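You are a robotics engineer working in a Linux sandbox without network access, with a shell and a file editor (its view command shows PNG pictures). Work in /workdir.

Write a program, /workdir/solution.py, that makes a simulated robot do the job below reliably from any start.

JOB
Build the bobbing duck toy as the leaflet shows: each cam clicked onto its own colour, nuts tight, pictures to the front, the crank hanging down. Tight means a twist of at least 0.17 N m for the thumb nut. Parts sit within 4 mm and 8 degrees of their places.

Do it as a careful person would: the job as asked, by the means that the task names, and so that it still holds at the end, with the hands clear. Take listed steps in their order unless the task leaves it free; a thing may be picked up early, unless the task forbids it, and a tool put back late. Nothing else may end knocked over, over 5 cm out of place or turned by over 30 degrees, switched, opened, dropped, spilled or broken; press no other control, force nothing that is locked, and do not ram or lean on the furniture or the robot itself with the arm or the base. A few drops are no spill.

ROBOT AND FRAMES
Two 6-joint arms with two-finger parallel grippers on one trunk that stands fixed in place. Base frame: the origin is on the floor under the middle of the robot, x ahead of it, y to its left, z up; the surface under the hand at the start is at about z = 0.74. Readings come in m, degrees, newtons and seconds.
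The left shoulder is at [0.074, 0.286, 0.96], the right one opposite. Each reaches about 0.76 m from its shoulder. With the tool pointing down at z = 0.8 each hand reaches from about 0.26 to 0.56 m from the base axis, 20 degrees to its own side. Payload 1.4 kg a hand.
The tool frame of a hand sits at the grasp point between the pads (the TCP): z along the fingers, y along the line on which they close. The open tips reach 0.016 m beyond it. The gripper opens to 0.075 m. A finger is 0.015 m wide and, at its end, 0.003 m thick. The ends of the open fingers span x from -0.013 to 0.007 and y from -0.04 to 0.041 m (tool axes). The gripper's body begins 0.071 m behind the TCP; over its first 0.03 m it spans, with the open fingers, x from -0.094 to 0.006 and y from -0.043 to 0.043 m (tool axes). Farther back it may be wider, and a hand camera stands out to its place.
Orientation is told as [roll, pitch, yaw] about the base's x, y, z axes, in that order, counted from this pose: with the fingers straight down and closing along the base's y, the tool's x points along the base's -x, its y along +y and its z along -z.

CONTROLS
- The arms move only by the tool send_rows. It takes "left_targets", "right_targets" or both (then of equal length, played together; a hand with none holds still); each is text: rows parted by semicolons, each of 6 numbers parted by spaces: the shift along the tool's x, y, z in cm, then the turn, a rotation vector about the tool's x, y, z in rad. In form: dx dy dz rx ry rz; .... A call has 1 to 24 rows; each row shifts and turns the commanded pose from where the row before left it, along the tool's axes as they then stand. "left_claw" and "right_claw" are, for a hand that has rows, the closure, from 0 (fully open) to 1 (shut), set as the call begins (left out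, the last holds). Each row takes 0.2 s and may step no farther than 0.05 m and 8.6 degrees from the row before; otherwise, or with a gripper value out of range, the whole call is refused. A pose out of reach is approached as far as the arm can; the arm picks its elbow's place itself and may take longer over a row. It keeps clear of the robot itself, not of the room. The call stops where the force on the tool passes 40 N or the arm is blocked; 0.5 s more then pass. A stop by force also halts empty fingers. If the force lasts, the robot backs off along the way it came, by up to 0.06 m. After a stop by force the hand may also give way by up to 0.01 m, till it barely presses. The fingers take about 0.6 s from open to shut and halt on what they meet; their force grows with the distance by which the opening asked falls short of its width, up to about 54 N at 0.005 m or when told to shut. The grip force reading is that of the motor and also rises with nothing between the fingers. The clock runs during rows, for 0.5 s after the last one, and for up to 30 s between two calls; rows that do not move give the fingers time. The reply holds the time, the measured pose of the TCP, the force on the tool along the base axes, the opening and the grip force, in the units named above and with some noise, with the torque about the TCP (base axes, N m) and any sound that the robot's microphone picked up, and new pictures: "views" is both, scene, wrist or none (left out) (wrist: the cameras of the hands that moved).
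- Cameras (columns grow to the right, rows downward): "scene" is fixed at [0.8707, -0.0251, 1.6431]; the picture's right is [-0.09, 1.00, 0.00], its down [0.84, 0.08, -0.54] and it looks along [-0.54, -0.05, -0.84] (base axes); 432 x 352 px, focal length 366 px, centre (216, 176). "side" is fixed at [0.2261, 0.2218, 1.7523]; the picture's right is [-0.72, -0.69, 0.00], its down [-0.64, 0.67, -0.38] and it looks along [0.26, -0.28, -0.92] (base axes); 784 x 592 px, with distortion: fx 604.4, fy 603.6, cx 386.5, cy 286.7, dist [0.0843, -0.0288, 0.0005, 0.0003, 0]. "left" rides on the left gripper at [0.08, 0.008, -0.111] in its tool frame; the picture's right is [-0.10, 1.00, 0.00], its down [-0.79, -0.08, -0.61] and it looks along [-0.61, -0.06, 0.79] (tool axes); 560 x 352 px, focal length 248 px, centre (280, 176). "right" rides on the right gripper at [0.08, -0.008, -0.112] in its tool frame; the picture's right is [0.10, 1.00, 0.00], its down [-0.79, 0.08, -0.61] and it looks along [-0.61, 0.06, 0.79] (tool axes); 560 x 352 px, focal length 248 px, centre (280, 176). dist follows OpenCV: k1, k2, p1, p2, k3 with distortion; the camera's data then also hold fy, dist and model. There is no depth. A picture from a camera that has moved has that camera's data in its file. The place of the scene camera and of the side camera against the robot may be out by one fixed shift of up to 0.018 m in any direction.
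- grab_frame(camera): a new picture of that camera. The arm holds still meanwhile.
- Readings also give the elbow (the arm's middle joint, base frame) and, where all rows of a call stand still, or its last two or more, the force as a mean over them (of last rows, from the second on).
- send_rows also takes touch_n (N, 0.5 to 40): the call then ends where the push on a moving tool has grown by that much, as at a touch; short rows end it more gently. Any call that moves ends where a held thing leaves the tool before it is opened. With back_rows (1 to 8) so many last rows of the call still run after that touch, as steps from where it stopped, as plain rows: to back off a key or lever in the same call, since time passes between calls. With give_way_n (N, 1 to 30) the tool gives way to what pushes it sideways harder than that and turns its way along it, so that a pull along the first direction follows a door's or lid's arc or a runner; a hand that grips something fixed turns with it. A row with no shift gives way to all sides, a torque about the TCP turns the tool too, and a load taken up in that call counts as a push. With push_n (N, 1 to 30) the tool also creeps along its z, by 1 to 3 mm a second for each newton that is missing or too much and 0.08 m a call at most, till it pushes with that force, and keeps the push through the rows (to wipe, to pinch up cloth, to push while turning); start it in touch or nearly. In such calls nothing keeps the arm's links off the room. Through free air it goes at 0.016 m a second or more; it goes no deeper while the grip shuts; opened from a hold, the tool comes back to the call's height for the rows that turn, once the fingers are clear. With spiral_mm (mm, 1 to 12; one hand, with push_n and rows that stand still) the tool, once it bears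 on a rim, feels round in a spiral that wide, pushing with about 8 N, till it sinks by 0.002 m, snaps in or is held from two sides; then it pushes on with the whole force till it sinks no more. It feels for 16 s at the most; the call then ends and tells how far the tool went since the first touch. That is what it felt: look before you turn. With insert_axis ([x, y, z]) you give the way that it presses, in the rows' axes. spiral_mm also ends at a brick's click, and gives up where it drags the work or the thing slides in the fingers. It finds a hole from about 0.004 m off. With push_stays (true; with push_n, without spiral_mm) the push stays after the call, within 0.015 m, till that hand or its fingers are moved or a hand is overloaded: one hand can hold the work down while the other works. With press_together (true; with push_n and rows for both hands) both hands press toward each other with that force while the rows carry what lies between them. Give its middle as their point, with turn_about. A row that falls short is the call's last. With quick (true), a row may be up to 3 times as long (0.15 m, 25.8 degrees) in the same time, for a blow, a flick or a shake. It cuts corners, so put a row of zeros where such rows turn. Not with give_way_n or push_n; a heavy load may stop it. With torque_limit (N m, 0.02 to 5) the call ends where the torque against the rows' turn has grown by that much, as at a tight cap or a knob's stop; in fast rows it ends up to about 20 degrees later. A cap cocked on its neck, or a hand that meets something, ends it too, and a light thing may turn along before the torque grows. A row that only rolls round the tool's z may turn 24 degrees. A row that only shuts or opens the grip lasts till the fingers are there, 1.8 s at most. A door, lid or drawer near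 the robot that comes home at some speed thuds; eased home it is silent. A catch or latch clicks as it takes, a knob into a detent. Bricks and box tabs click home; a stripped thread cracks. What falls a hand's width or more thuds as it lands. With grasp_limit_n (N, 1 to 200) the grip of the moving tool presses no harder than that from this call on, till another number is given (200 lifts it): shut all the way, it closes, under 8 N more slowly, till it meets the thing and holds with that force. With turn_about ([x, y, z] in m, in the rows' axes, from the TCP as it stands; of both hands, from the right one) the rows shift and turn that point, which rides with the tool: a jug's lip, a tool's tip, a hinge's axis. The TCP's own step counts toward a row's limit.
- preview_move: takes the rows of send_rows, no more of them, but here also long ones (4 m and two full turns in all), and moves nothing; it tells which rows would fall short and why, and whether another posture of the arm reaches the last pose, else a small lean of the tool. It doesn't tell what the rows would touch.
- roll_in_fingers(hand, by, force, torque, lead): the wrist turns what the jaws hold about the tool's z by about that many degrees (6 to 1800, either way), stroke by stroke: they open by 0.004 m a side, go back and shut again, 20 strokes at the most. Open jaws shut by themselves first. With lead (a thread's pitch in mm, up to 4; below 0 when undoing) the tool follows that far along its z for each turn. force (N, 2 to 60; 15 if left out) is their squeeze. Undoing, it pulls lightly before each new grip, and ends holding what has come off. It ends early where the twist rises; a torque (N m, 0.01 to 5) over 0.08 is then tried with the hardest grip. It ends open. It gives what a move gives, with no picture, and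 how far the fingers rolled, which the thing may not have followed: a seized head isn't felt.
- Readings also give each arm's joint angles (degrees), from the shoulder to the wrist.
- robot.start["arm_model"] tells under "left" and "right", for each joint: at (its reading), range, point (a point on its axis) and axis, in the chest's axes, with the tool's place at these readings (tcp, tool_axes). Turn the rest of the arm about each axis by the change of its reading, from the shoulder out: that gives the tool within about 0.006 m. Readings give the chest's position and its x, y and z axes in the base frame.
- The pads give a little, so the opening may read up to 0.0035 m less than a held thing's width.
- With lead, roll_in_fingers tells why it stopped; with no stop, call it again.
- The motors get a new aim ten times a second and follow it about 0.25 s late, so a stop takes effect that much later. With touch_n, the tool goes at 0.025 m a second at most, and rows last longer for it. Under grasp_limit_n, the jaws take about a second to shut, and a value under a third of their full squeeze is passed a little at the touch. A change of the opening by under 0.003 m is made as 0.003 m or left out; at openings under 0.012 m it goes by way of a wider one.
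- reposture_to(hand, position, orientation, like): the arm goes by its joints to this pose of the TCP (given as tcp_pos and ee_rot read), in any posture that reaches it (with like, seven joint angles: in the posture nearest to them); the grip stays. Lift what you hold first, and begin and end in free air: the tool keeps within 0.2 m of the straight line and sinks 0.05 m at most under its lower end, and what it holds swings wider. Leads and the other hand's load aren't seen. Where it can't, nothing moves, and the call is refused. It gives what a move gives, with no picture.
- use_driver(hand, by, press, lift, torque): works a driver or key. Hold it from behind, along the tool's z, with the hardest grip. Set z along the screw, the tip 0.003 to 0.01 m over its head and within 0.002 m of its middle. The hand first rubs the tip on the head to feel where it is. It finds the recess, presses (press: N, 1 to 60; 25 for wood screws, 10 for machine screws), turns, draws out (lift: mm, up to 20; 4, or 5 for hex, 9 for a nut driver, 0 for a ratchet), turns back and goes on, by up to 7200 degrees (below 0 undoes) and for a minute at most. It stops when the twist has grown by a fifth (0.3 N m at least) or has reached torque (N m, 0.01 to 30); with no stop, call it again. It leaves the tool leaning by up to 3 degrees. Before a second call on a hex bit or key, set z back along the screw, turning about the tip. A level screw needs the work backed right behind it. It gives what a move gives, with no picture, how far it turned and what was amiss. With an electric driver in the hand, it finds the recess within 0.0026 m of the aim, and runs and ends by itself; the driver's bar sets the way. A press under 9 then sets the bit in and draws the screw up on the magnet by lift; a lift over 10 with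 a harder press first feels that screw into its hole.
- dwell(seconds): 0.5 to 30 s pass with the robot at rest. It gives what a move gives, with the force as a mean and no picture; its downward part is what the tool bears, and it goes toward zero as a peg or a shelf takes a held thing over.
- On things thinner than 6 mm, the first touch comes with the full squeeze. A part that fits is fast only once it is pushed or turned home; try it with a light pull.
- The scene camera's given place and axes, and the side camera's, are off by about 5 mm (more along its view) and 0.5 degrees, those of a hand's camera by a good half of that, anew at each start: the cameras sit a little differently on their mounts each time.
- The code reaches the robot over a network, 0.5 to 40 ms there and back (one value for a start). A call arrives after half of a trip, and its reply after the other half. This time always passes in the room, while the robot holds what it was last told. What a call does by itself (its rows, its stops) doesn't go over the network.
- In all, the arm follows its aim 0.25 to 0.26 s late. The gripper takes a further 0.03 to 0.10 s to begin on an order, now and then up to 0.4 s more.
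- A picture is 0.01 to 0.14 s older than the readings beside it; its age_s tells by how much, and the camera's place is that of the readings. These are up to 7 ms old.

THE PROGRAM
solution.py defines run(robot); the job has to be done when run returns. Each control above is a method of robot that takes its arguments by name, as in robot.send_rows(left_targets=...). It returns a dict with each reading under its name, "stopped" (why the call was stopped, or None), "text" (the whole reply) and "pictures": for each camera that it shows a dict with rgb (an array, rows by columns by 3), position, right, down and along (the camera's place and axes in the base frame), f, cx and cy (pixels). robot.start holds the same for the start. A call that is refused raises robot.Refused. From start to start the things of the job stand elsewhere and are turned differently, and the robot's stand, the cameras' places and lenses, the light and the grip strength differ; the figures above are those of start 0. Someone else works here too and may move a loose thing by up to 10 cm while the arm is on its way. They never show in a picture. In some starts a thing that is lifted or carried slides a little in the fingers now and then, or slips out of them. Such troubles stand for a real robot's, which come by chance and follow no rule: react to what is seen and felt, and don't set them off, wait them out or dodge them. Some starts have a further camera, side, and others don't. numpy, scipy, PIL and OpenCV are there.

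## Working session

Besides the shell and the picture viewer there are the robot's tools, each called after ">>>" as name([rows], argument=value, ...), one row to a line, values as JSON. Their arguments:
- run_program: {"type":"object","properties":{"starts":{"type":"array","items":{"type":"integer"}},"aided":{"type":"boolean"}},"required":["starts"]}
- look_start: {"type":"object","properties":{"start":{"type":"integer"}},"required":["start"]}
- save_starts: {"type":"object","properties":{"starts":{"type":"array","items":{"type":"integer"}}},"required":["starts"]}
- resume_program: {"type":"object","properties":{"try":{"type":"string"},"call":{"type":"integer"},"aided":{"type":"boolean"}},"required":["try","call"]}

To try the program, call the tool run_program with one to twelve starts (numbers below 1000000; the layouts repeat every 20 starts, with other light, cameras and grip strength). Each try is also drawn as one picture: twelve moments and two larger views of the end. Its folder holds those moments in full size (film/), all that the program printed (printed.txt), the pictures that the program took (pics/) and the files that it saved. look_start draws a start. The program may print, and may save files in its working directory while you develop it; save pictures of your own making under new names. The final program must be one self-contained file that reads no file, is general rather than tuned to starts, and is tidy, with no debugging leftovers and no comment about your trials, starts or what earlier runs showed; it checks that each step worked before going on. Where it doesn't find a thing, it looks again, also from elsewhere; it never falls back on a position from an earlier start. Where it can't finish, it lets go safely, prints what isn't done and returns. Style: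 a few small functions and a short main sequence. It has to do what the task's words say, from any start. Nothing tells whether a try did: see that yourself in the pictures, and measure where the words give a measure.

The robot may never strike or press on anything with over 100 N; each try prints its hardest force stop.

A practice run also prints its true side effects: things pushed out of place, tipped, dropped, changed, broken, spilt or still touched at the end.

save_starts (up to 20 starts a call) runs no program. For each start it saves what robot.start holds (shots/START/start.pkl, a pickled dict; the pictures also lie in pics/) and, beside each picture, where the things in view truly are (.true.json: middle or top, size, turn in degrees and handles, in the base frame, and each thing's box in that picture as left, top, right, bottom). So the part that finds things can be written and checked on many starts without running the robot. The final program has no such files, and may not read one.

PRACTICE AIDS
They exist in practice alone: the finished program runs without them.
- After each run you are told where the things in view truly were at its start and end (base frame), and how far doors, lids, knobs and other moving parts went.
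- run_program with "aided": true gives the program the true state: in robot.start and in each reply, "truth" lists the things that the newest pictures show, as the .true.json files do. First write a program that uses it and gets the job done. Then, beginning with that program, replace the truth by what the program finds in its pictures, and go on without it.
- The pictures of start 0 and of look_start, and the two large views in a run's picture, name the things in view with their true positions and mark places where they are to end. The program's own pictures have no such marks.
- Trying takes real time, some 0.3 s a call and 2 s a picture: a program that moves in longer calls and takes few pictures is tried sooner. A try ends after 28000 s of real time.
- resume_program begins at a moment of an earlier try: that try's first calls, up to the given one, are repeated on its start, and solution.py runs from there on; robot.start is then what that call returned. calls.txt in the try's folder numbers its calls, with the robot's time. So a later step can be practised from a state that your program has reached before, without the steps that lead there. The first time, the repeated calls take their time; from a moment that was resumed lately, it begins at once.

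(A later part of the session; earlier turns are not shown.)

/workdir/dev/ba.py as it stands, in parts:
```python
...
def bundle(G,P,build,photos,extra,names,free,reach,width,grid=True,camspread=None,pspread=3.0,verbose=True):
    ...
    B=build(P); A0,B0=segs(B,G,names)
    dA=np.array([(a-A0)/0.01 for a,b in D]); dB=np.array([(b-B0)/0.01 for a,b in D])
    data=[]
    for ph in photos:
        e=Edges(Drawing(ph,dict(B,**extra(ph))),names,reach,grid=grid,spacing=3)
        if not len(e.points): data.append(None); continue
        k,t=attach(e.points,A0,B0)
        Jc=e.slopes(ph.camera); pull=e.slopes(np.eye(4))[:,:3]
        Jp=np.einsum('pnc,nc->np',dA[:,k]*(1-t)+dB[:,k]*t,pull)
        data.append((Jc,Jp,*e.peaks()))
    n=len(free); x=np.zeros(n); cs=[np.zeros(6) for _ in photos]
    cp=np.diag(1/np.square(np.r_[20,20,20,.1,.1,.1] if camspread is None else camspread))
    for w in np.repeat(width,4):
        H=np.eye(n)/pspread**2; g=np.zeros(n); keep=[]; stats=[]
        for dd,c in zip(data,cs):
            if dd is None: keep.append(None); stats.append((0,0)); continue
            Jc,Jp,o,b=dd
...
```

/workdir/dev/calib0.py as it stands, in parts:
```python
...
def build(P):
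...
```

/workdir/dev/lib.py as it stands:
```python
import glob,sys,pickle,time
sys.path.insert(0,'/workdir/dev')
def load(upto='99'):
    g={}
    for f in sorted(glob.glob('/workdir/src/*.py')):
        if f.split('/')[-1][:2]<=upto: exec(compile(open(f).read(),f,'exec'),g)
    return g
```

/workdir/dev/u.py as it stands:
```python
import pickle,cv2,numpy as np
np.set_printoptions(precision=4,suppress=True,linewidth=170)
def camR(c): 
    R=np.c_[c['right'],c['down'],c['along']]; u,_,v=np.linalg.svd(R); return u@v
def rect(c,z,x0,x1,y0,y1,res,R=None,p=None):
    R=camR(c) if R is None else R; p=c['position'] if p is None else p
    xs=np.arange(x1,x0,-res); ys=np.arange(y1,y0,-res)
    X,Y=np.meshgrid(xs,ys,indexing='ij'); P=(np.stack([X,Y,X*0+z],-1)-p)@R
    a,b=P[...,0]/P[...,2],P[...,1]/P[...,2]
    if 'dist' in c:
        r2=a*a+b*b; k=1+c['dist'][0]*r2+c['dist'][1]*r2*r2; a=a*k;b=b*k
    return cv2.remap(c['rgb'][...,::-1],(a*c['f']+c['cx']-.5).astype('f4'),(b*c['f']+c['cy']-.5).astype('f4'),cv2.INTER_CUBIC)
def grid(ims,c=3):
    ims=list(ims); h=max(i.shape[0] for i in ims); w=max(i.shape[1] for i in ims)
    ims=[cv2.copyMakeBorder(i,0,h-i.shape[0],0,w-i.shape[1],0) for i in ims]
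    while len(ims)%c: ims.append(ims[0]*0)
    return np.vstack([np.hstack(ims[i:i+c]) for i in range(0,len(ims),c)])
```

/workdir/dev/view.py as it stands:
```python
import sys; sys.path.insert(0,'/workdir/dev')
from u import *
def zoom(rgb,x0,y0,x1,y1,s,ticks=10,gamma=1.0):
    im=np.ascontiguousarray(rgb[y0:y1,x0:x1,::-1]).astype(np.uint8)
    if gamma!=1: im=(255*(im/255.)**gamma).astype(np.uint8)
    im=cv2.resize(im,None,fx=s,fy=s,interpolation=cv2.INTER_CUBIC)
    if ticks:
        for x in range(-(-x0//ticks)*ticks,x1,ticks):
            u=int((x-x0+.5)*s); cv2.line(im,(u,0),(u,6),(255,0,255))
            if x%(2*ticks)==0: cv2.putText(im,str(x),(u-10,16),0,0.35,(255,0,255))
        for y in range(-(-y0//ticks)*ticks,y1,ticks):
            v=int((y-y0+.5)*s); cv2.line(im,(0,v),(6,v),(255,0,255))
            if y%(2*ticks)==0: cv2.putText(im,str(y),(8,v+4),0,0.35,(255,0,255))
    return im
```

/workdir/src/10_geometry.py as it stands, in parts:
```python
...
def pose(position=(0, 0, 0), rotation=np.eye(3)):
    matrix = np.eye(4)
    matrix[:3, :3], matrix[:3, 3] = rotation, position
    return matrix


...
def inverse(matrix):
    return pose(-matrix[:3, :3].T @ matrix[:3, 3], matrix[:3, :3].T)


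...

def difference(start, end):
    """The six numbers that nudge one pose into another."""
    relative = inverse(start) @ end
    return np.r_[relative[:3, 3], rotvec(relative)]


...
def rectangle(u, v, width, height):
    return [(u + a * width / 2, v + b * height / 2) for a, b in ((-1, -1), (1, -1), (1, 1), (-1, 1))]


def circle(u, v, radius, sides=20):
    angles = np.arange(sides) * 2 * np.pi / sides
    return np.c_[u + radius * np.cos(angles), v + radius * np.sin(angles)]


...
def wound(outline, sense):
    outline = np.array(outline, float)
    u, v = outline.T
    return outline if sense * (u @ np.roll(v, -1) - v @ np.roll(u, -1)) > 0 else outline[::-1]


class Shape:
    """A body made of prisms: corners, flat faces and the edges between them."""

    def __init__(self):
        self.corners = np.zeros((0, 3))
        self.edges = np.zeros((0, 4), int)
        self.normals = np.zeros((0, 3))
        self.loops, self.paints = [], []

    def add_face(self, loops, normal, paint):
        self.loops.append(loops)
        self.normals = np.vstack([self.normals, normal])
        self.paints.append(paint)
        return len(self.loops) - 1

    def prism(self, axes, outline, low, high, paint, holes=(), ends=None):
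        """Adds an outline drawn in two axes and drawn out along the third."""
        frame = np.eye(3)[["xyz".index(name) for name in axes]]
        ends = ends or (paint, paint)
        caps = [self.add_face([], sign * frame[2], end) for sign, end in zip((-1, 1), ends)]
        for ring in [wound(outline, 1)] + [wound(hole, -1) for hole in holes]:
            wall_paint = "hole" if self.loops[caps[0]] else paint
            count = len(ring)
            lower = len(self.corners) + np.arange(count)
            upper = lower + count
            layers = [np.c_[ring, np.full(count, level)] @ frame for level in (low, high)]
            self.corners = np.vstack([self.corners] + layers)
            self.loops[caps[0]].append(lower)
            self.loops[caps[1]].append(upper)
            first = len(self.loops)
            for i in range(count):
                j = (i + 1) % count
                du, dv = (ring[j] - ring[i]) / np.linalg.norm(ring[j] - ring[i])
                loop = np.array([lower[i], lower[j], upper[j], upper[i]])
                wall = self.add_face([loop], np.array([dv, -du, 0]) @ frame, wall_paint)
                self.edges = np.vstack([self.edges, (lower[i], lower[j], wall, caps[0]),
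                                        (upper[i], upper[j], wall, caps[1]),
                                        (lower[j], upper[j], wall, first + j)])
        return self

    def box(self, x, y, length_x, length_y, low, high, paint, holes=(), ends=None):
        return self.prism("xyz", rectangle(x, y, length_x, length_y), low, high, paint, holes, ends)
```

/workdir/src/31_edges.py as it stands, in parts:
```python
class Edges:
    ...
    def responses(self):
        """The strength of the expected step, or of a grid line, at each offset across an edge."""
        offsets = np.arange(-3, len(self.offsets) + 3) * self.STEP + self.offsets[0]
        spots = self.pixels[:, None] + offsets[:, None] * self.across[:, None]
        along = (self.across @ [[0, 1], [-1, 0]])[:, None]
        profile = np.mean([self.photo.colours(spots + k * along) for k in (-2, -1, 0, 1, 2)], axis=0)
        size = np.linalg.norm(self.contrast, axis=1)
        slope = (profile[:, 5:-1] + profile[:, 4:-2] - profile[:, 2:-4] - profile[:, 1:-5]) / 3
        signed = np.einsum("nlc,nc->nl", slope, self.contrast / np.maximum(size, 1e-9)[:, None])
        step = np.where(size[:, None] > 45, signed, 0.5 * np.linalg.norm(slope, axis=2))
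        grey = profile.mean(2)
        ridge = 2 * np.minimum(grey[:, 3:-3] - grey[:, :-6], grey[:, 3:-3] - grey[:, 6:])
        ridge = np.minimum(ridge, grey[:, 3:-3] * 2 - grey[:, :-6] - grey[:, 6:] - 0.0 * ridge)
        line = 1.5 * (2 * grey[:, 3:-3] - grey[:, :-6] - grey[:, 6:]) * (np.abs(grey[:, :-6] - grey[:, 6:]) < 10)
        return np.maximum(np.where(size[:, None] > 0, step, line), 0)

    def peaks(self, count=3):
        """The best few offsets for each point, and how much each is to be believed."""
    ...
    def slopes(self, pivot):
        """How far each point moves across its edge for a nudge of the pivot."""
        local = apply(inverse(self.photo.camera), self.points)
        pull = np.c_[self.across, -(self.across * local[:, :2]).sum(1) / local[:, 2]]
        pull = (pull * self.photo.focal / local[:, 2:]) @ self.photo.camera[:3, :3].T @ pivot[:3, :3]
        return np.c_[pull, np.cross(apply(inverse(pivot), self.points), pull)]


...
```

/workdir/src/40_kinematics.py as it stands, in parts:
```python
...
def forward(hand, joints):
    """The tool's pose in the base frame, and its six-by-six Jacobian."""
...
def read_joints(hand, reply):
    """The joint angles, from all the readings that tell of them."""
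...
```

View /workdir/tmp/m.png

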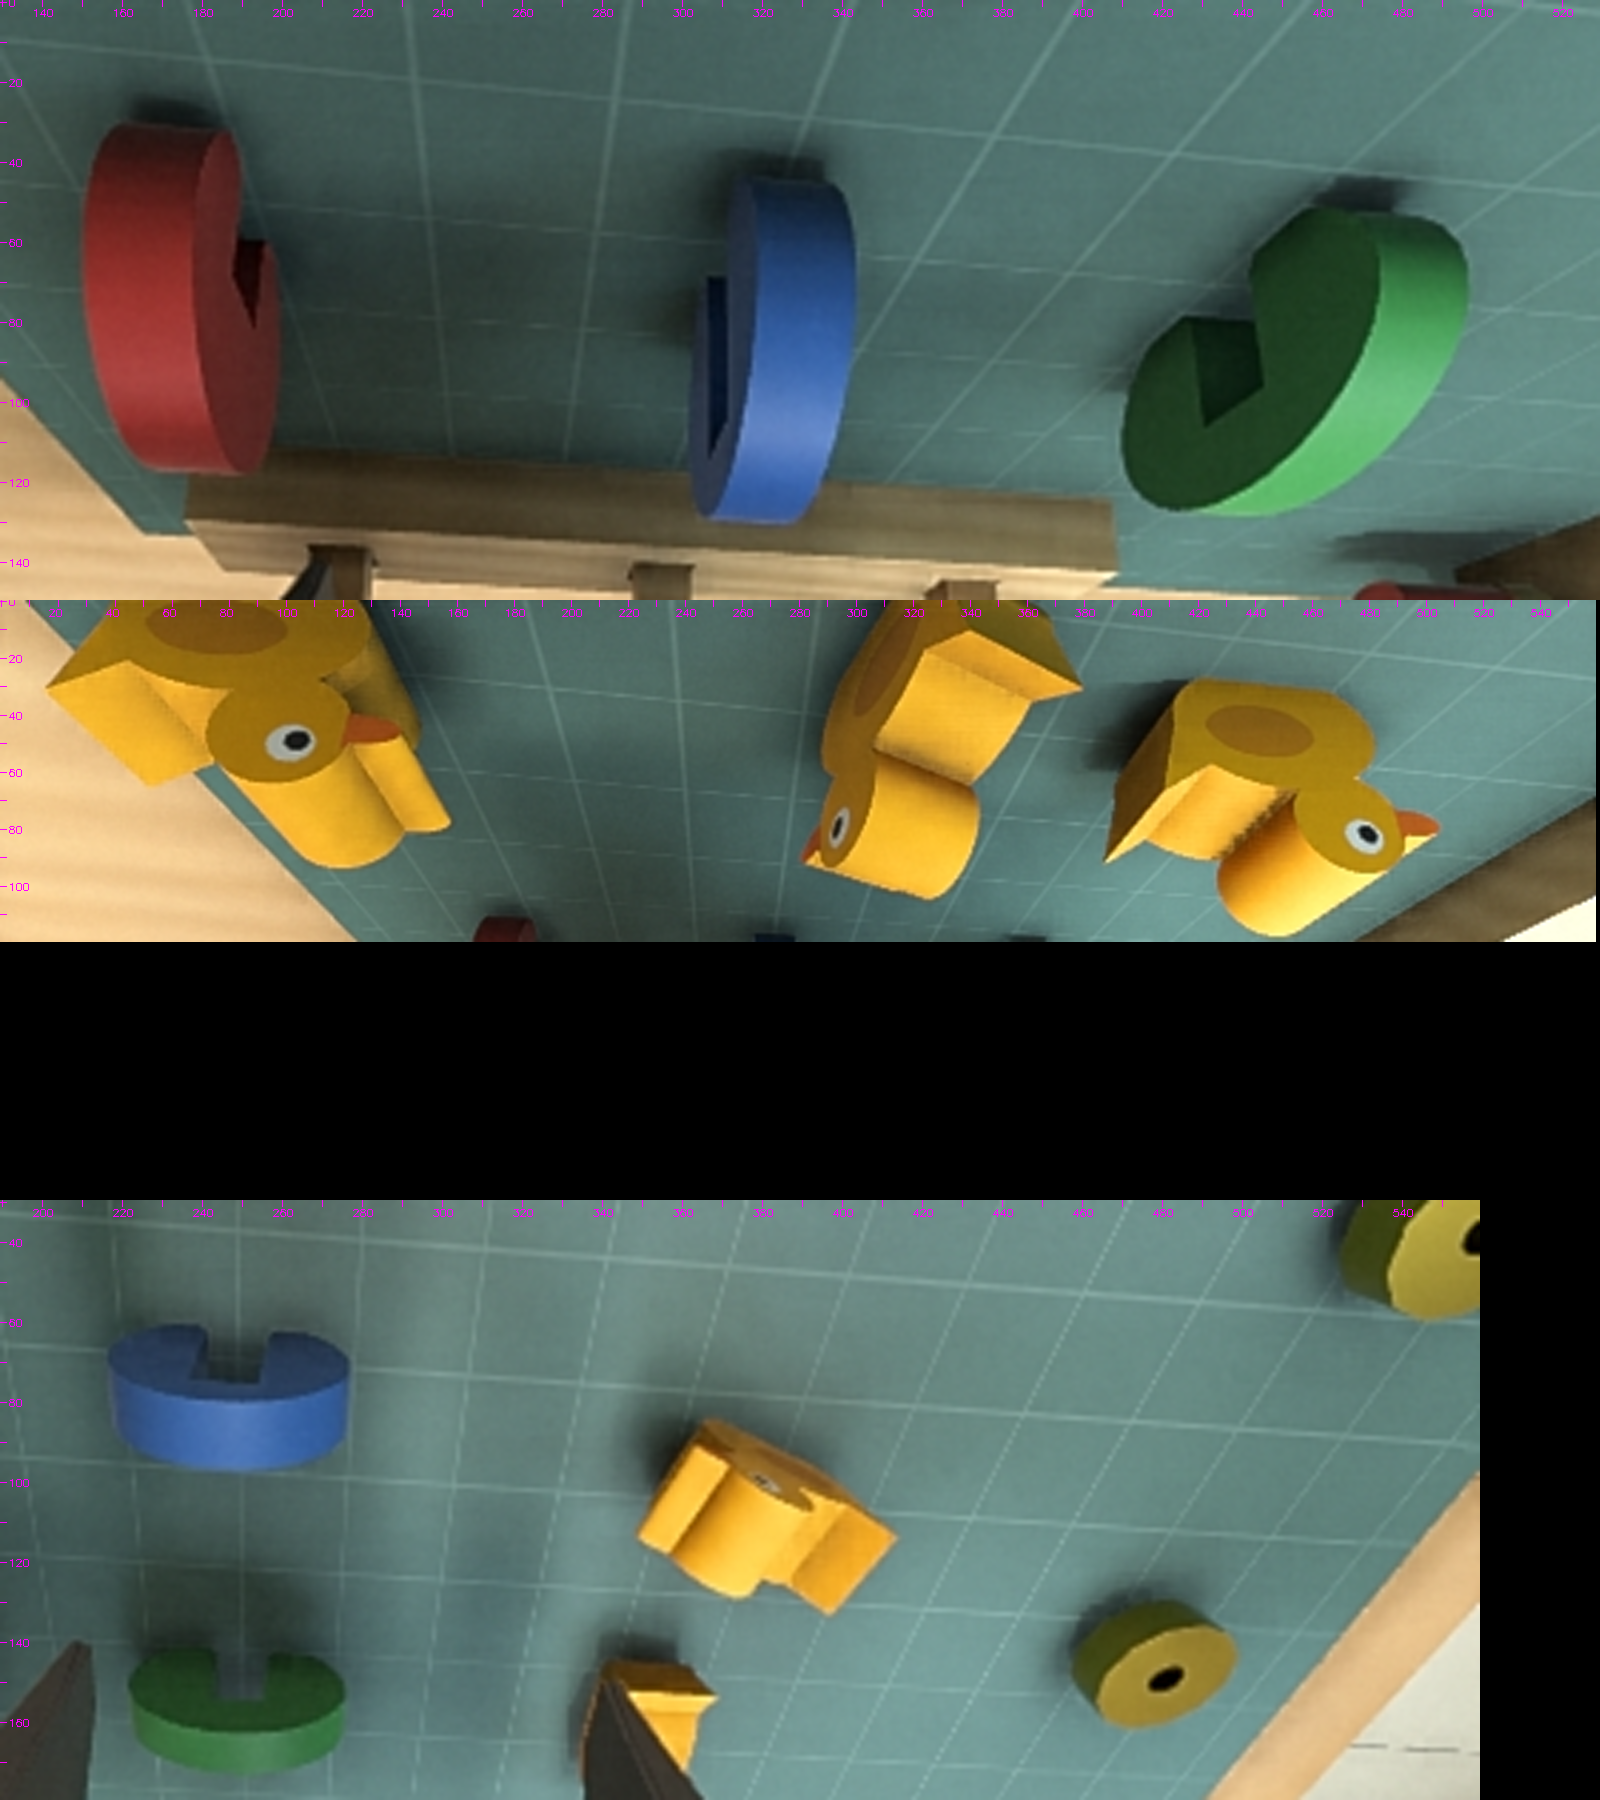

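```bash
cd /workdir; cat > tmp/a.py <<'E'
import sys; sys.path.insert(0,'/workdir/dev')
from view import *
rec=pickle.load(open('/workdir/runs/004_start0/rec.pkl','rb'))
ims=[zoom(rec[14][2]['rgb'],20,0,560,200,3)[::-1,::-1]]
ims.append(zoom(rec[11][2]['rgb'],160,0,560,200,4)[::-1,::-1])
cv2.imwrite('tmp/m.png',grid([np.ascontiguousarray(i) for i in ims],1))
E
python3 tmp/a.py
```

```text
(no output)
```

View /workdir/tmp/m.png

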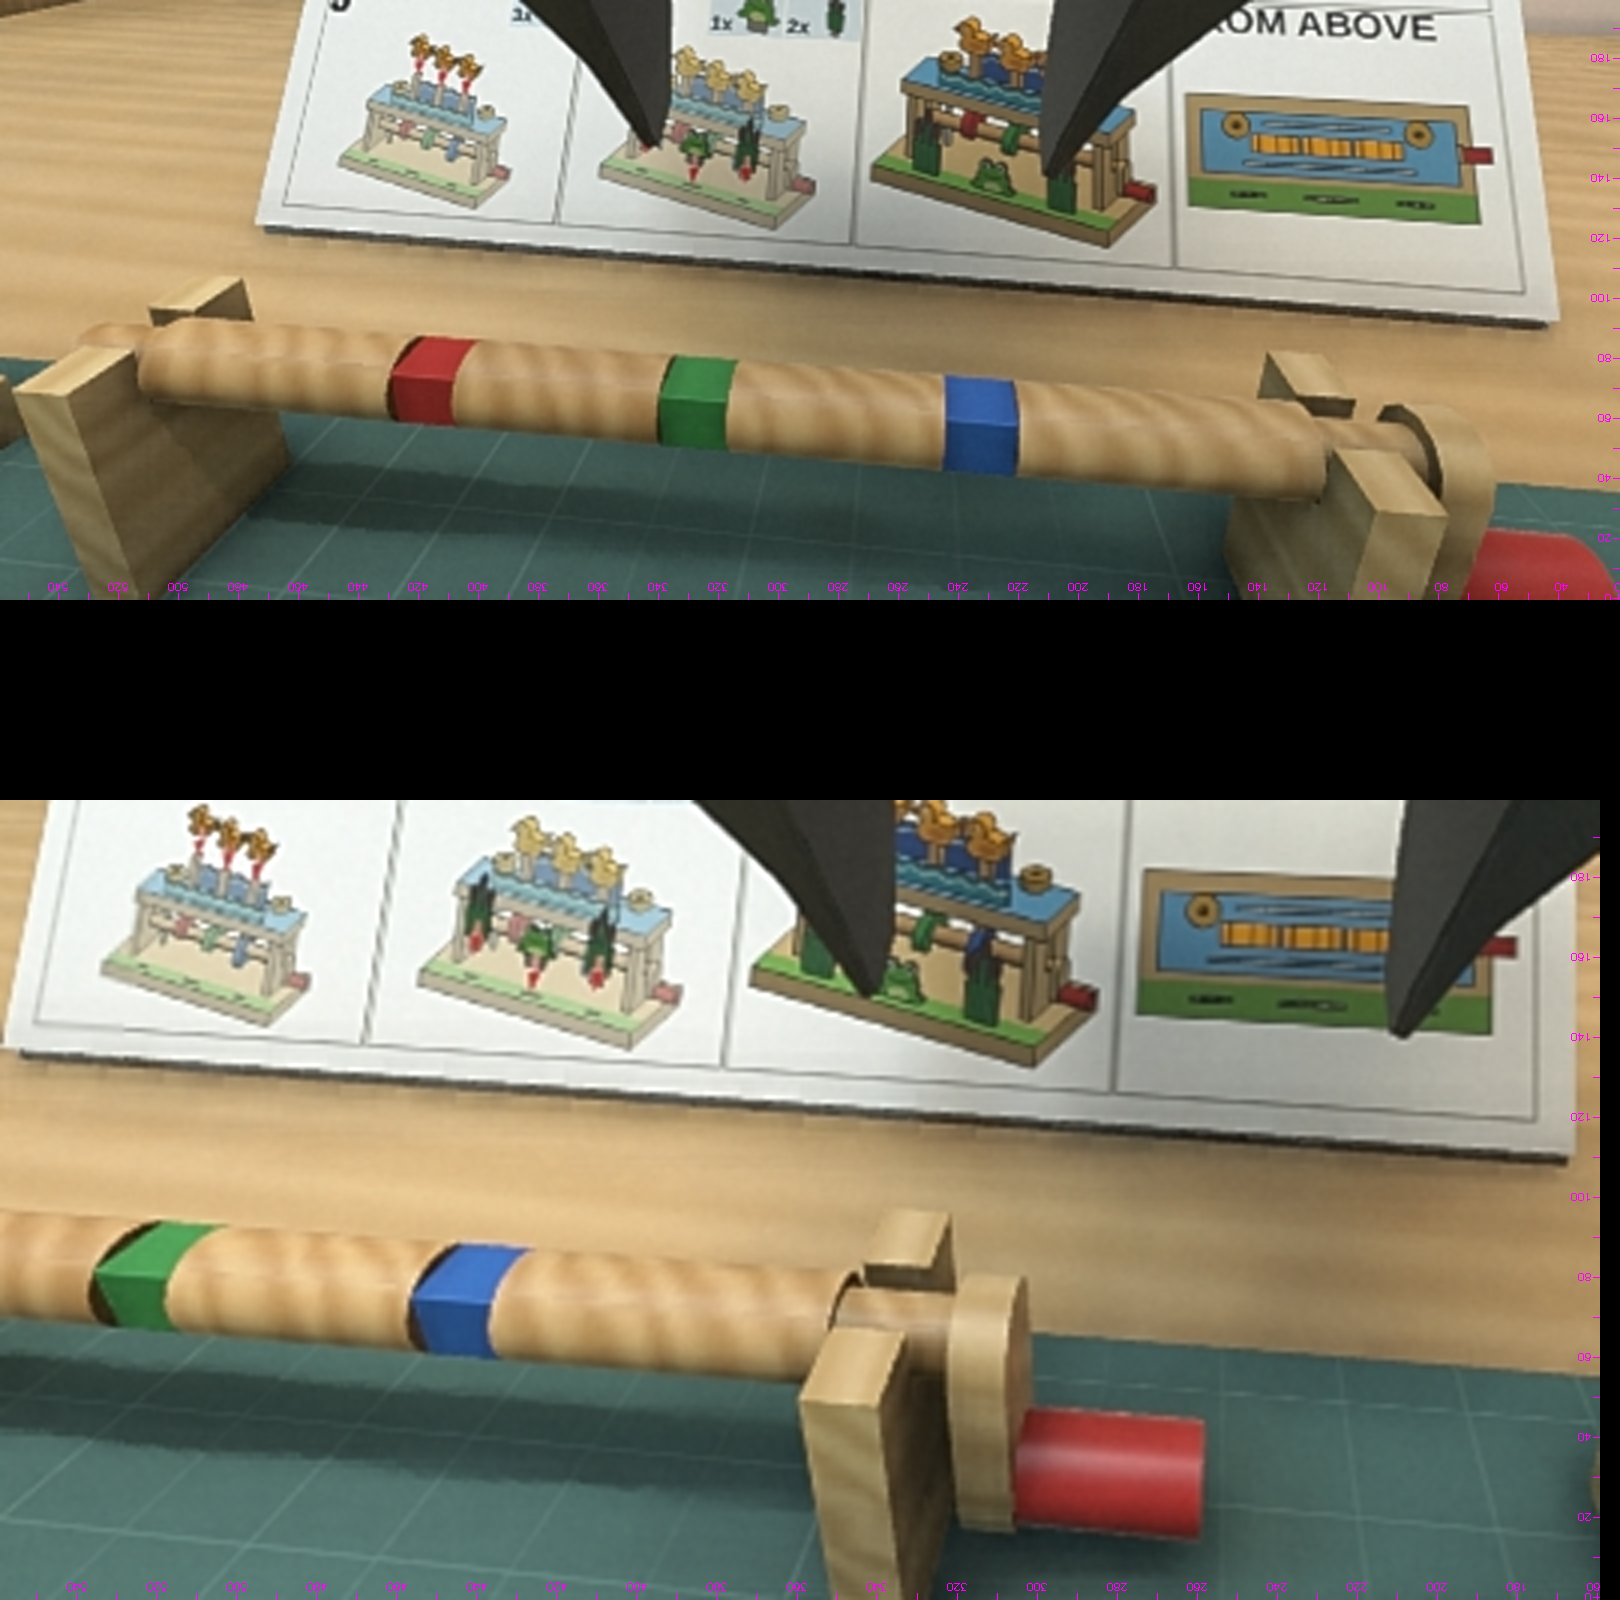

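```bash
cd /workdir; cat > tmp/a.py <<'E'
import sys; sys.path.insert(0,'/workdir/dev')
from view import *
rec,steps=pickle.load(open('/workdir/runs/005_start0/rec.pkl','rb'))
for i,r in enumerate(rec): print(i,[x if isinstance(x,(str,float,int)) else type(x).__name__ for x in r], [ (x.get('left_gripper_width'),x.get('right_gripper_width')) for x in r if isinstance(x,dict) and 'time' in x])
rec=pickle.load(open('/workdir/runs/008_start1/rec.pkl','rb'))
ims=[r[3]['rgb'][...,::-1] for r in rec if r[1]=='left']
cv2.imwrite('tmp/m.png',grid([(255*(i/255.)**.6).astype('u1') for i in ims],3))
E
python3 tmp/a.py
```

```text
0 ['claw', 'left', 'dict', 'dict'] [(0.0751, 0.0751)]
1 ['claw', 'left', 'dict', 'dict'] [(0.056, 0.0751)]
2 ['claw', 'left', 'dict', 'dict'] [(0.038, 0.0751)]
3 ['claw', 'left', 'dict', 'dict'] [(0.0191, 0.0751)]
4 ['claw', 'left', 'dict', 'dict'] [(0.0099, 0.0751)]
5 ['claw', 'left', 'dict', 'dict'] [(0.0, 0.0751)]
6 ['claw', 'right', 'dict', 'dict'] [(0.0751, 0.0751)]
7 ['claw', 'right', 'dict', 'dict'] [(0.0751, 0.056)]
8 ['claw', 'right', 'dict', 'dict'] [(0.0751, 0.038)]
9 ['claw', 'right', 'dict', 'dict'] [(0.0751, 0.0191)]
10 ['claw', 'right', 'dict', 'dict'] [(0.0751, 0.0099)]
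11 ['claw', 'right', 'dict', 'dict'] [(0.0751, 0.0)]
12 ['other', 'left', 'dict', 'dict'] [(0.0751, 0.0751)]
13 ['other', 'left', 'dict', 'dict'] [(0.0751, 0.0)]
14 ['other', 'left', 'dict', 'dict'] [(0.0751, 0.0751)]
15 ['other', 'left', 'dict', 'dict'] [(0.0751, 0.0751)]
16 ['other', 'left', 'dict', 'dict'] [(0.0751, 0.0)]
17 ['other', 'left', 'dict', 'dict'] [(0.0751, 0.0748)]
```

View /workdir/tmp/m.png

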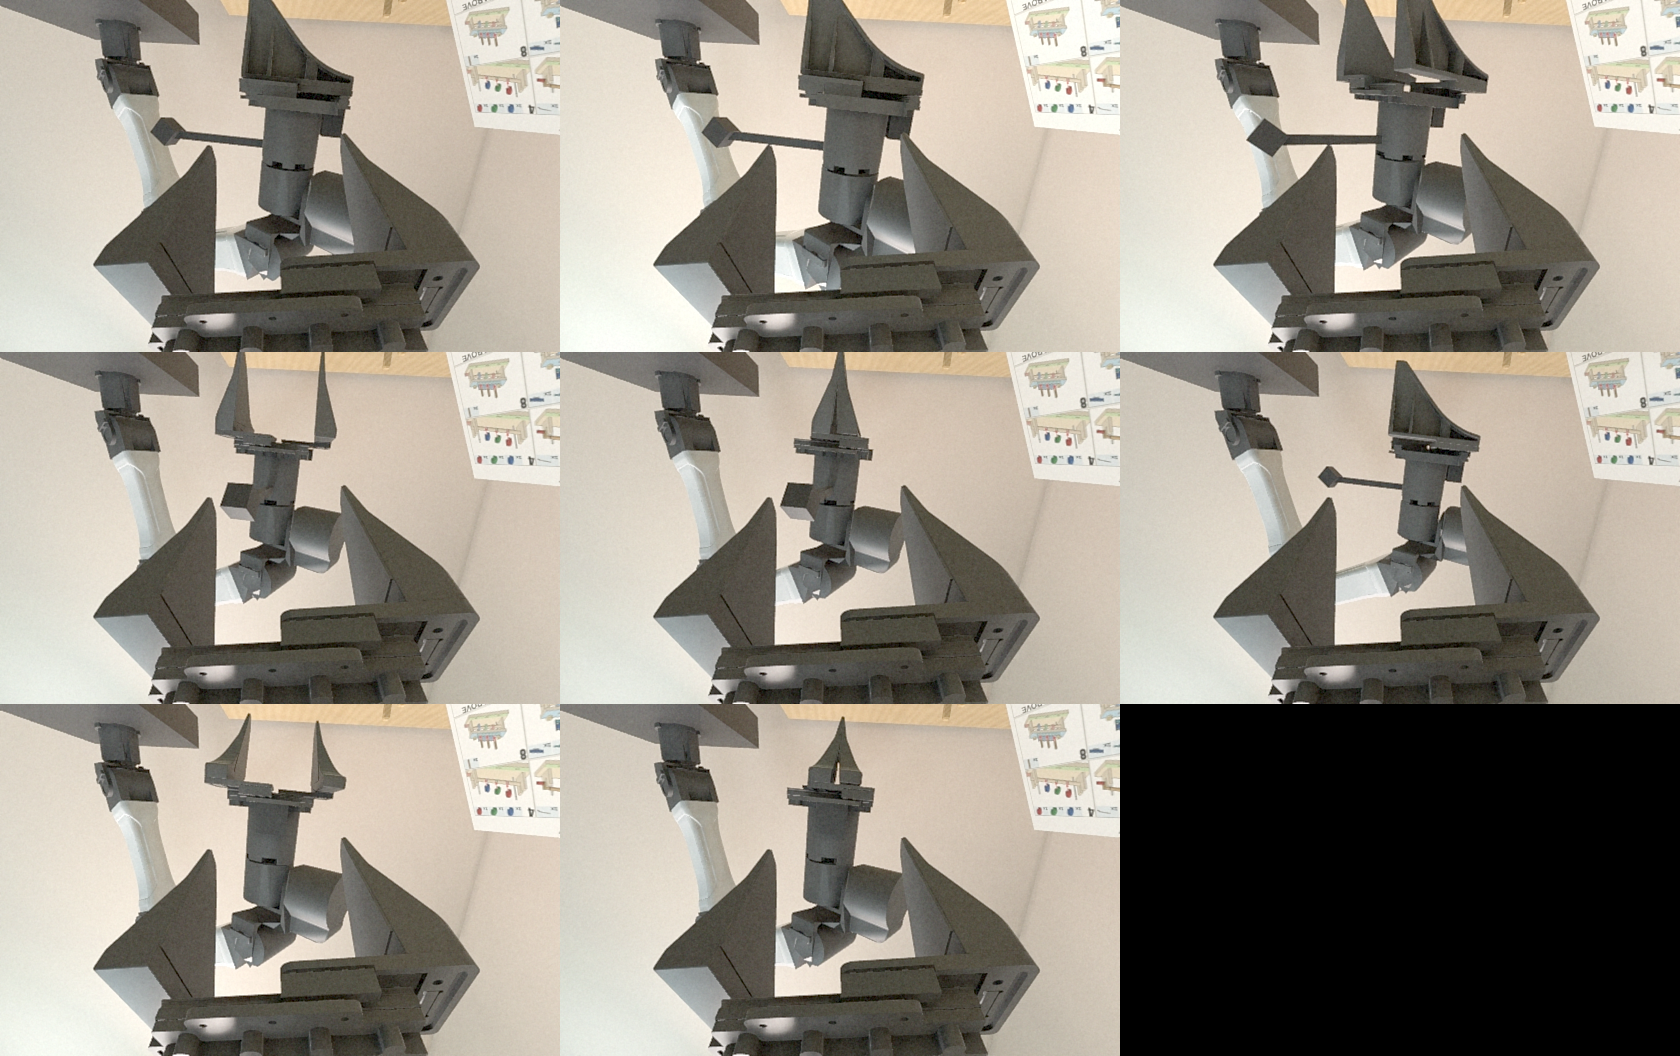

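```bash
cd /workdir; cat > tmp/a.py <<'E'
import sys; sys.path.insert(0,'/workdir/dev')
from view import *
rec,steps=pickle.load(open('/workdir/runs/005_start0/rec.pkl','rb'))
ims=[zoom(rec[i][3]['rgb'],80,120,500,352,2,gamma=.55) for i in (0,2,3,5,6,8,9,11)]
cv2.imwrite('tmp/m.png',grid(ims,2))
E
python3 tmp/a.py
```

```text
(no output)
```

View /workdir/tmp/m.png

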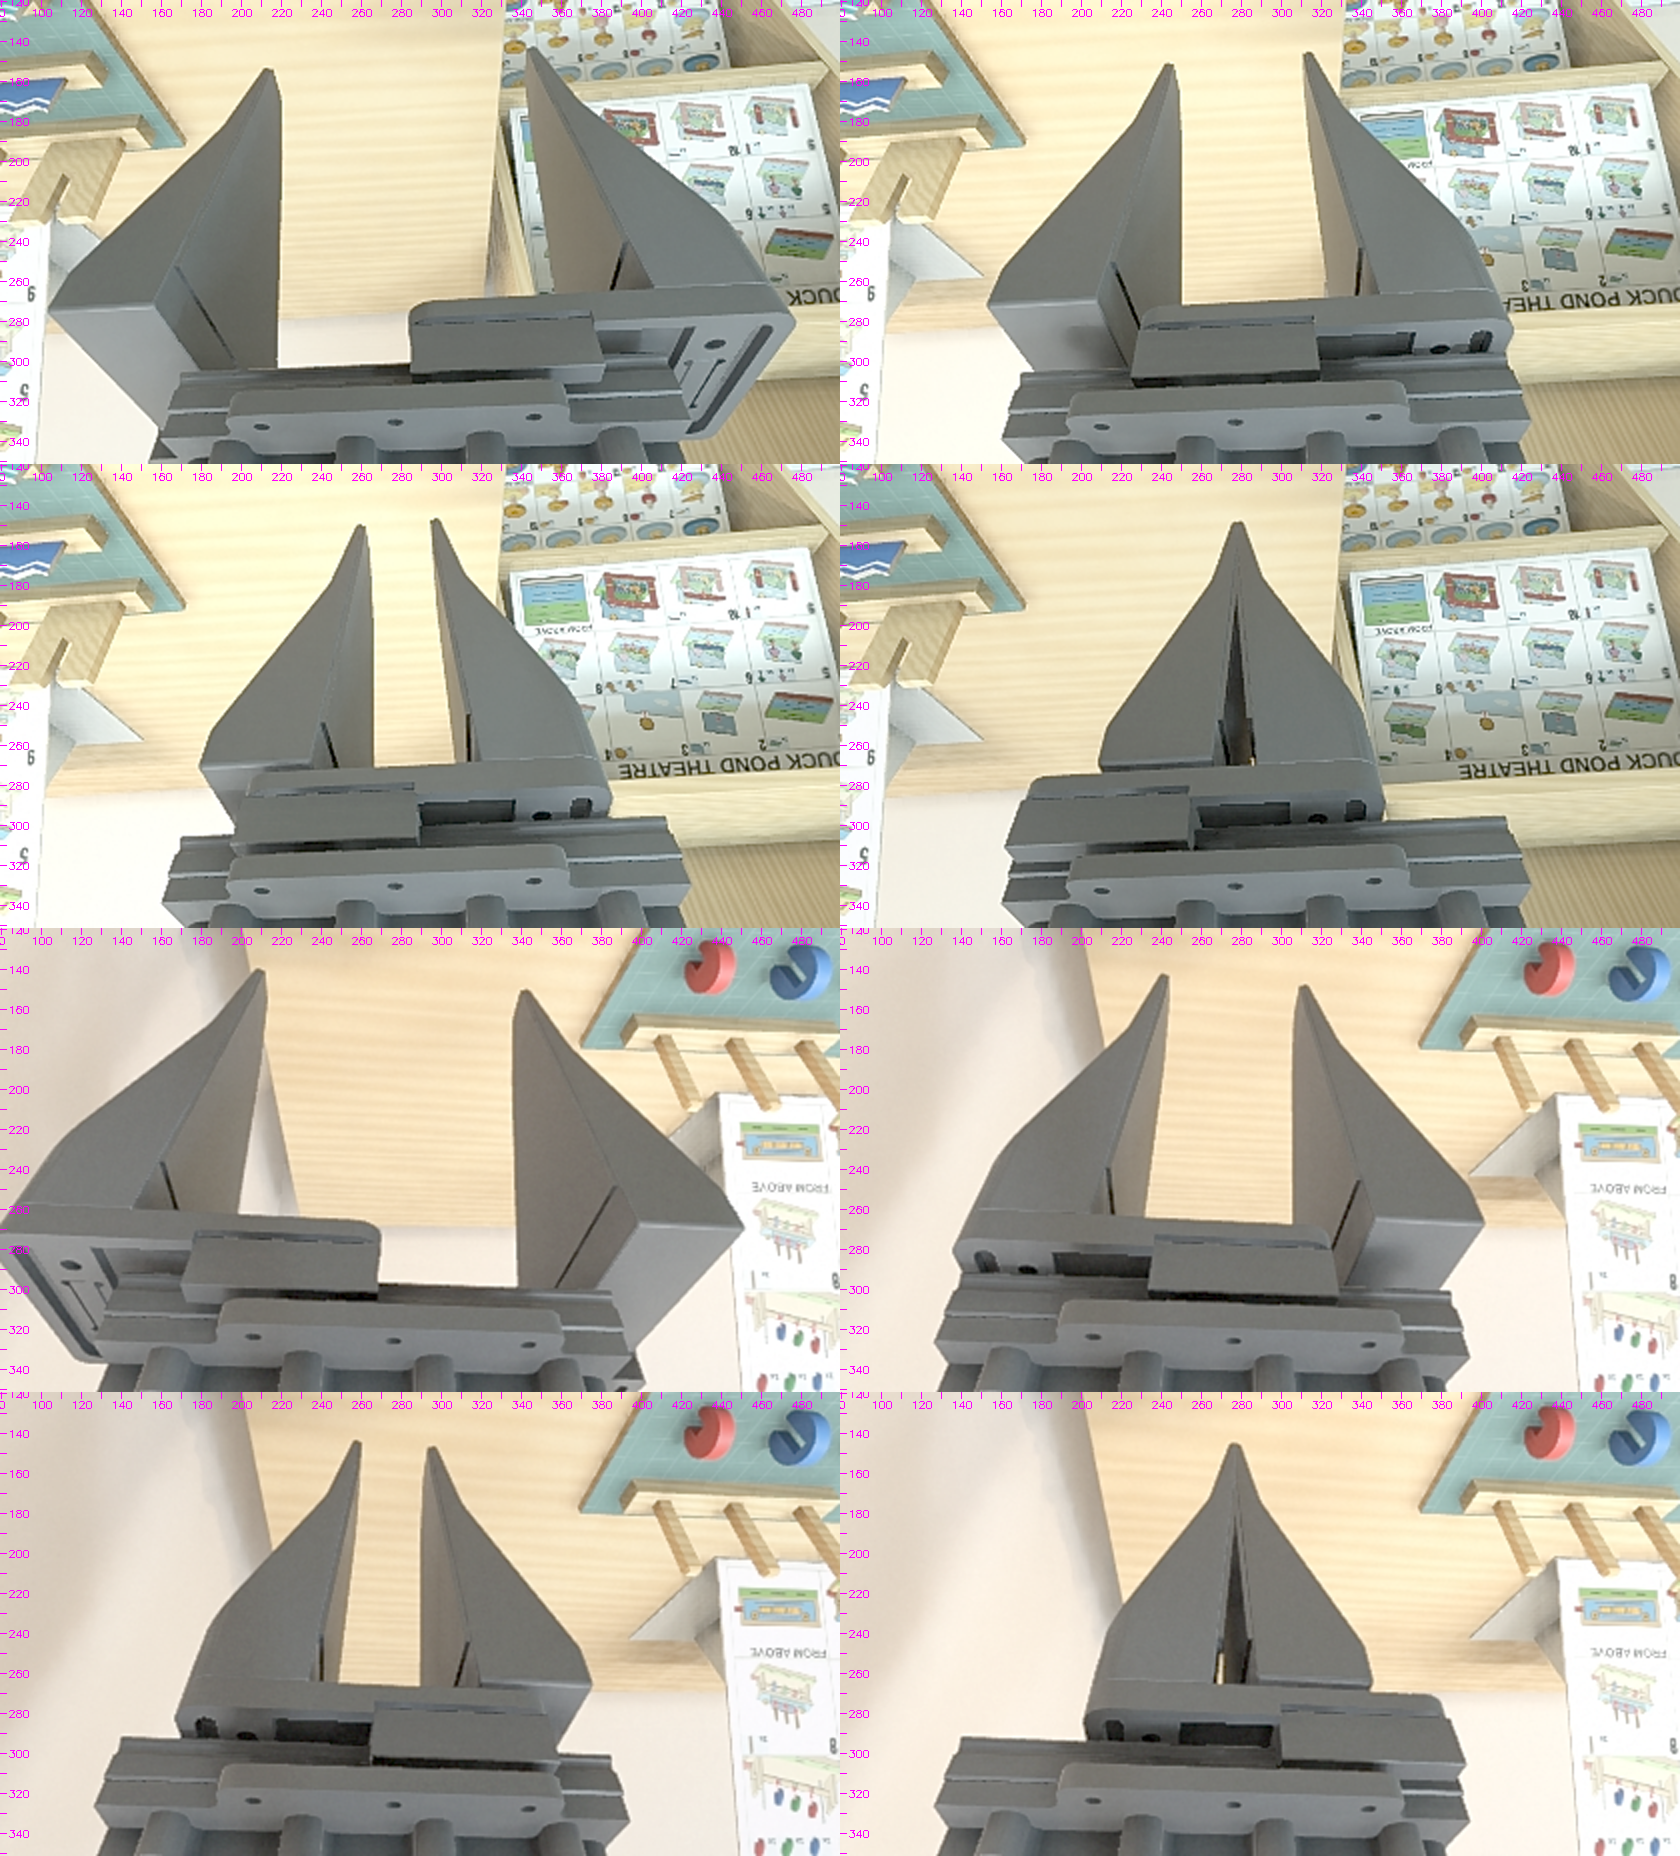

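```bash
cd /workdir; python3 - <<'E'
s=open('src/10_geometry.py').read()
i=s.index('class Shape:')
s=s[:i]+'''class Shape:
    """A body made of lofts: corners, flat faces and the edges between them."""

    def __init__(self):
        self.corners = np.zeros((0, 3))
        self.edges = np.zeros((0, 4), int)
        self.normals = np.zeros((0, 3))
        self.loops, self.paints = [], []

    def add_face(self, loops, normal, paint):
        self.loops.append(loops)
        self.normals = np.vstack([self.normals, normal / np.linalg.norm(normal)])
        self.paints.append(paint)
        return len(self.loops) - 1

    def add_walls(self, rings, caps, paint):
        """Joins rings of as many corners each, from one cap to the other."""
        count = len(rings[0])
        numbers = len(self.corners) + np.arange(count * len(rings)).reshape(-1, count)
        self.corners = np.vstack([self.corners, *rings])
        self.loops[caps[0]].append(numbers[0])
        self.loops[caps[1]].append(numbers[-1])
        below = np.full(count, caps[0])
        for lower, upper in zip(numbers, numbers[1:]):
            loops = np.c_[lower, np.roll(lower, -1), np.roll(upper, -1), upper]
            a, b, c, d = self.corners[loops.T]
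            walls = np.array([self.add_face([loop], normal, paint) for loop, normal in zip(loops, np.cross(c - a, d - b))])
            self.edges = np.r_[self.edges, np.c_[loops[:, :2], walls, below], np.c_[loops[:, 1:3], walls, np.roll(walls, -1)]]
            below = walls
        self.edges = np.r_[self.edges, np.c_[loops[:, 2:], below, np.full(count, caps[1])]]

    def loft(self, axes, sections, paint, holes=(), ends=None):
        """Adds outlines that are drawn in two axes, each at its level along the third."""
        frame = np.eye(3)[["xyz".index(name) for name in axes]]
        caps = [self.add_face([], sign * frame[2], end) for sign, end in zip((-1, 1), ends or (paint, paint))]

        def ring(level, outline, sense):
            return np.c_[wound(outline, sense), np.full(len(outline), level)] @ frame

        self.add_walls([ring(level, outline, 1) for level, outline in sections], caps, paint)
        for hole in holes:
            self.add_walls([ring(sections[end][0], hole, -1) for end in (0, -1)], caps, "hole")
        return self

    def prism(self, axes, outline, low, high, paint, holes=(), ends=None):
        return self.loft(axes, [(low, outline), (high, outline)], paint, holes, ends)

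    def box(self, x, y, length_x, length_y, low, high, paint, holes=(), ends=None):
        return self.prism("xyz", rectangle(x, y, length_x, length_y), low, high, paint, holes, ends)
'''
open('src/10_geometry.py','w').write(s)
s=open('src/31_edges.py').read()
s=s.replace('''        ridge = 2 * np.minimum(grey[:, 3:-3] - grey[:, :-6], grey[:, 3:-3] - grey[:, 6:])
        ridge = np.minimum(ridge, grey[:, 3:-3] * 2 - grey[:, :-6] - grey[:, 6:] - 0.0 * ridge)
''','')
open('src/31_edges.py','w').write(s)
E
cat > dev/ba2.py <<'E'
from lib import *
import numpy as np
def segs(B,G,names):
    A=[];Bb=[]
    for n in names:
        s,p=B[n]; c=G['apply'](p,s.corners); A.append(c[s.edges[:,0]]); Bb.append(c[s.edges[:,1]])
    return np.concatenate(A).astype(float),np.concatenate(Bb).astype(float)
def attach(pts,A,B):
    d=B-A; t=(((pts[:,None]-A)*d).sum(2)/np.maximum((d*d).sum(1),1e-9)).clip(0,1)
    dist=np.linalg.norm(A+t[...,None]*d-pts[:,None],axis=2); k=dist.argmin(1)
    return k,t[np.arange(len(k)),k][:,None]
def bundle(G,P,P0,free,photos,reach,width,pspread=3.0,spacing=3):
    """photo attrs: build(P)->bodies (cached by ph.key), names, group, nominal(camera prior), spread, extra(bodies)"""
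    Edges,Drawing=G['Edges'],G['Drawing']; cache={}; data=[]
    for ph in photos:
        if ph.key not in cache:
            B=ph.build(P); A0,B0=segs(B,G,ph.names); D=[]
            for k in free:
                Q=dict(P); Q[k]+=0.01; D.append(segs(ph.build(Q),G,ph.names))
            cache[ph.key]=B,A0,B0,np.array([(a-A0)/0.01 for a,b in D]),np.array([(b-B0)/0.01 for a,b in D])
        B,A0,B0,dA,dB=cache[ph.key]
        e=Edges(Drawing(ph,dict(B,**getattr(ph,'extra',{}))),ph.names,reach,spacing=spacing); ph.e=e
        if not len(e.points): continue
        k,t=attach(e.points,A0,B0); Jc=e.slopes(ph.camera); pull=e.slopes(np.eye(4))[:,:3]
        data.append((ph,Jc,np.einsum('pnc,nc->np',dA[:,k]*(1-t)+dB[:,k]*t,pull),*e.peaks()))
    n=len(free); groups={}
    for ph in photos: groups.setdefault(ph.group,ph)
    gi={g:n+6*i for i,g in enumerate(groups)}; N=n+6*len(groups); x=np.zeros(N)
    ps=np.array([pspread.get(k,pspread['*']) if isinstance(pspread,dict) else pspread for k in free],float)
    sp=np.concatenate([ps]+[ph.spread for ph in groups.values()])
    ex=np.concatenate([[P0[k]-P[k] for k in free]]+[-G['difference'](ph.camera,ph.nominal) for ph in groups.values()])
    for w in np.repeat(width,4):
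        H=np.diag(1/sp**2); g=ex/sp**2; stats=[]
        for ph,Jc,Jp,o,b in data:
            idx=np.r_[np.arange(n),gi[ph.group]+np.arange(6)].astype(int); J=np.c_[Jp,Jc]
            m=o-(J@x[idx])[:,None]; sh=b*np.exp(-.5*(m/w)**2); sh*=b/(sh.sum(1,keepdims=True)+.15)
            H[np.ix_(idx,idx)]+=(J.T*sh.sum(1))@J/(2*w)**2; g[idx]+=J.T@(sh*o).sum(1)/(2*w)**2
            stats.append((((abs(m)<1)&(b>.25)).any(1).mean(),np.sqrt((sh*m*m).sum()/max(sh.sum(),1e-9))))
        x=np.linalg.solve(H,g)
    for k,v in zip(free,x): P[k]+=v
    for ph in photos: ph.camera=ph.camera@G['inverse'](G['nudged'](np.eye(4),x[gi[ph.group]:gi[ph.group]+6]))
    return np.array(stats),dict(zip(free,np.sqrt(np.diag(np.linalg.inv(H)))))
def overlay(ph,sets,s=2,box=None,gamma=1.0):
    import cv2
    im=cv2.resize((255*(ph.rgb[...,::-1]/255)**gamma).astype(np.uint8),None,fx=s,fy=s,interpolation=cv2.INTER_CUBIC)
    for e in sets:
        if not len(e.points): continue
        o,b=e.peaks(); ok=((abs(o)<1)&(b>.25)).any(1)
        for p,k in zip(e.pixels,ok): cv2.circle(im,tuple(int(v) for v in np.round(((p+.5)*s-.5)*8)),8,(255,0,255) if k else (0,0,255),-1,cv2.LINE_AA,3)
    if box is not None: im=im[int(box[1]*s):int(box[3]*s),int(box[0]*s):int(box[2]*s)]
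    return im
E
cat > dev/fing.py <<'E'
from lib import *
G=load('49'); globals().update(G)
from view import *
from ba2 import *
def toolpose(h,r): return pose(np.array(r[h+'_tcp_pos'])*1000,Rotation.from_euler('xyz',r[h+'_ee_rot'],degrees=True).as_matrix()@POINTING_DOWN)
def campose(c): return pose(np.array(c['position'])*1000,camR(c))
if __name__=='__main__':
  for s in (0,1,2):
    st=pickle.load(open(f'/workdir/shots/{s}/start.pkl','rb'))
    for h in('left','right'):
        m=inverse(toolpose(h,st))@campose(st['pictures'][h]); print(s,h,m[:3,3].round(2),m[:3,:3].T.round(4).tolist())
E
cd dev; python3 fing.py
```

```text
0 left [  79.25    6.92 -111.64] [[-0.0974, 0.9952, -0.0003], [-0.7867, -0.0772, -0.6125], [-0.6096, -0.0594, 0.7905]]
0 right [  80.09   -7.33 -110.61] [[0.0973, 0.9953, -0.0002], [-0.7867, 0.0768, -0.6126], [-0.6097, 0.0598, 0.7904]]
1 left [  78.85    8.5  -111.62] [[-0.1002, 0.995, 0.0002], [-0.7872, -0.0792, -0.6116], [-0.6085, -0.0615, 0.7912]]
1 right [  80.48   -8.01 -110.86] [[0.0951, 0.9955, 0.0011], [-0.787, 0.0758, -0.6123], [-0.6096, 0.0574, 0.7907]]
2 left [  79.71    8.5  -111.77] [[-0.0969, 0.9953, -0.0016], [-0.7874, -0.0776, -0.6115], [-0.6087, -0.058, 0.7913]]
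2 right [  80.26   -7.58 -110.89] [[0.0986, 0.9951, -0.0005], [-0.7874, 0.0778, -0.6115], [-0.6085, 0.0607, 0.7912]]
```

```bash
cd /workdir/dev; cat > t.py <<'E'
from fing import *
M={'left':[],'right':[]}
for s in range(20):
    st=pickle.load(open(f'/workdir/shots/{s}/start.pkl','rb'))
    for h in M:
        m=inverse(forward(h,read_joints(h,st))[0])@campose(st['pictures'][h]); M[h].append(np.r_[m[:3,3],Rotation.from_matrix(m[:3,:3]).as_euler('xyz',degrees=True)])
for h in M: print(h,np.mean(M[h],0).round(2),np.std(M[h],0).round(2))
rec=pickle.load(open('/workdir/runs/004_start0/rec.pkl','rb'))
M={'left':[],'right':[]}
for h,l,c in rec:
    m=inverse(forward(h,read_joints(h,l))[0])@campose(c); M[h].append(np.r_[m[:3,3],Rotation.from_matrix(m[:3,:3]).as_euler('xyz',degrees=True)])
for h in M: print(h,np.mean(M[h],0).round(2),np.std(M[h],0).round(2))
E
python3 t.py
```

```text
left [  80.15    7.7  -111.6   -37.76    0.01   95.61] [0.81 0.73 0.26 0.06 0.05 0.06]
right [  79.99   -7.77 -110.71  -37.76   -0.     84.42] [0.35 0.33 0.19 0.05 0.05 0.06]
left [  79.54    7.07 -111.42  -37.76    0.03   95.64] [0.35 0.32 0.22 0.05 0.03 0.03]
right [  80.36   -7.51 -110.78  -37.75    0.04   84.45] [0.28 0.25 0.22 0.03 0.02 0.02]
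```

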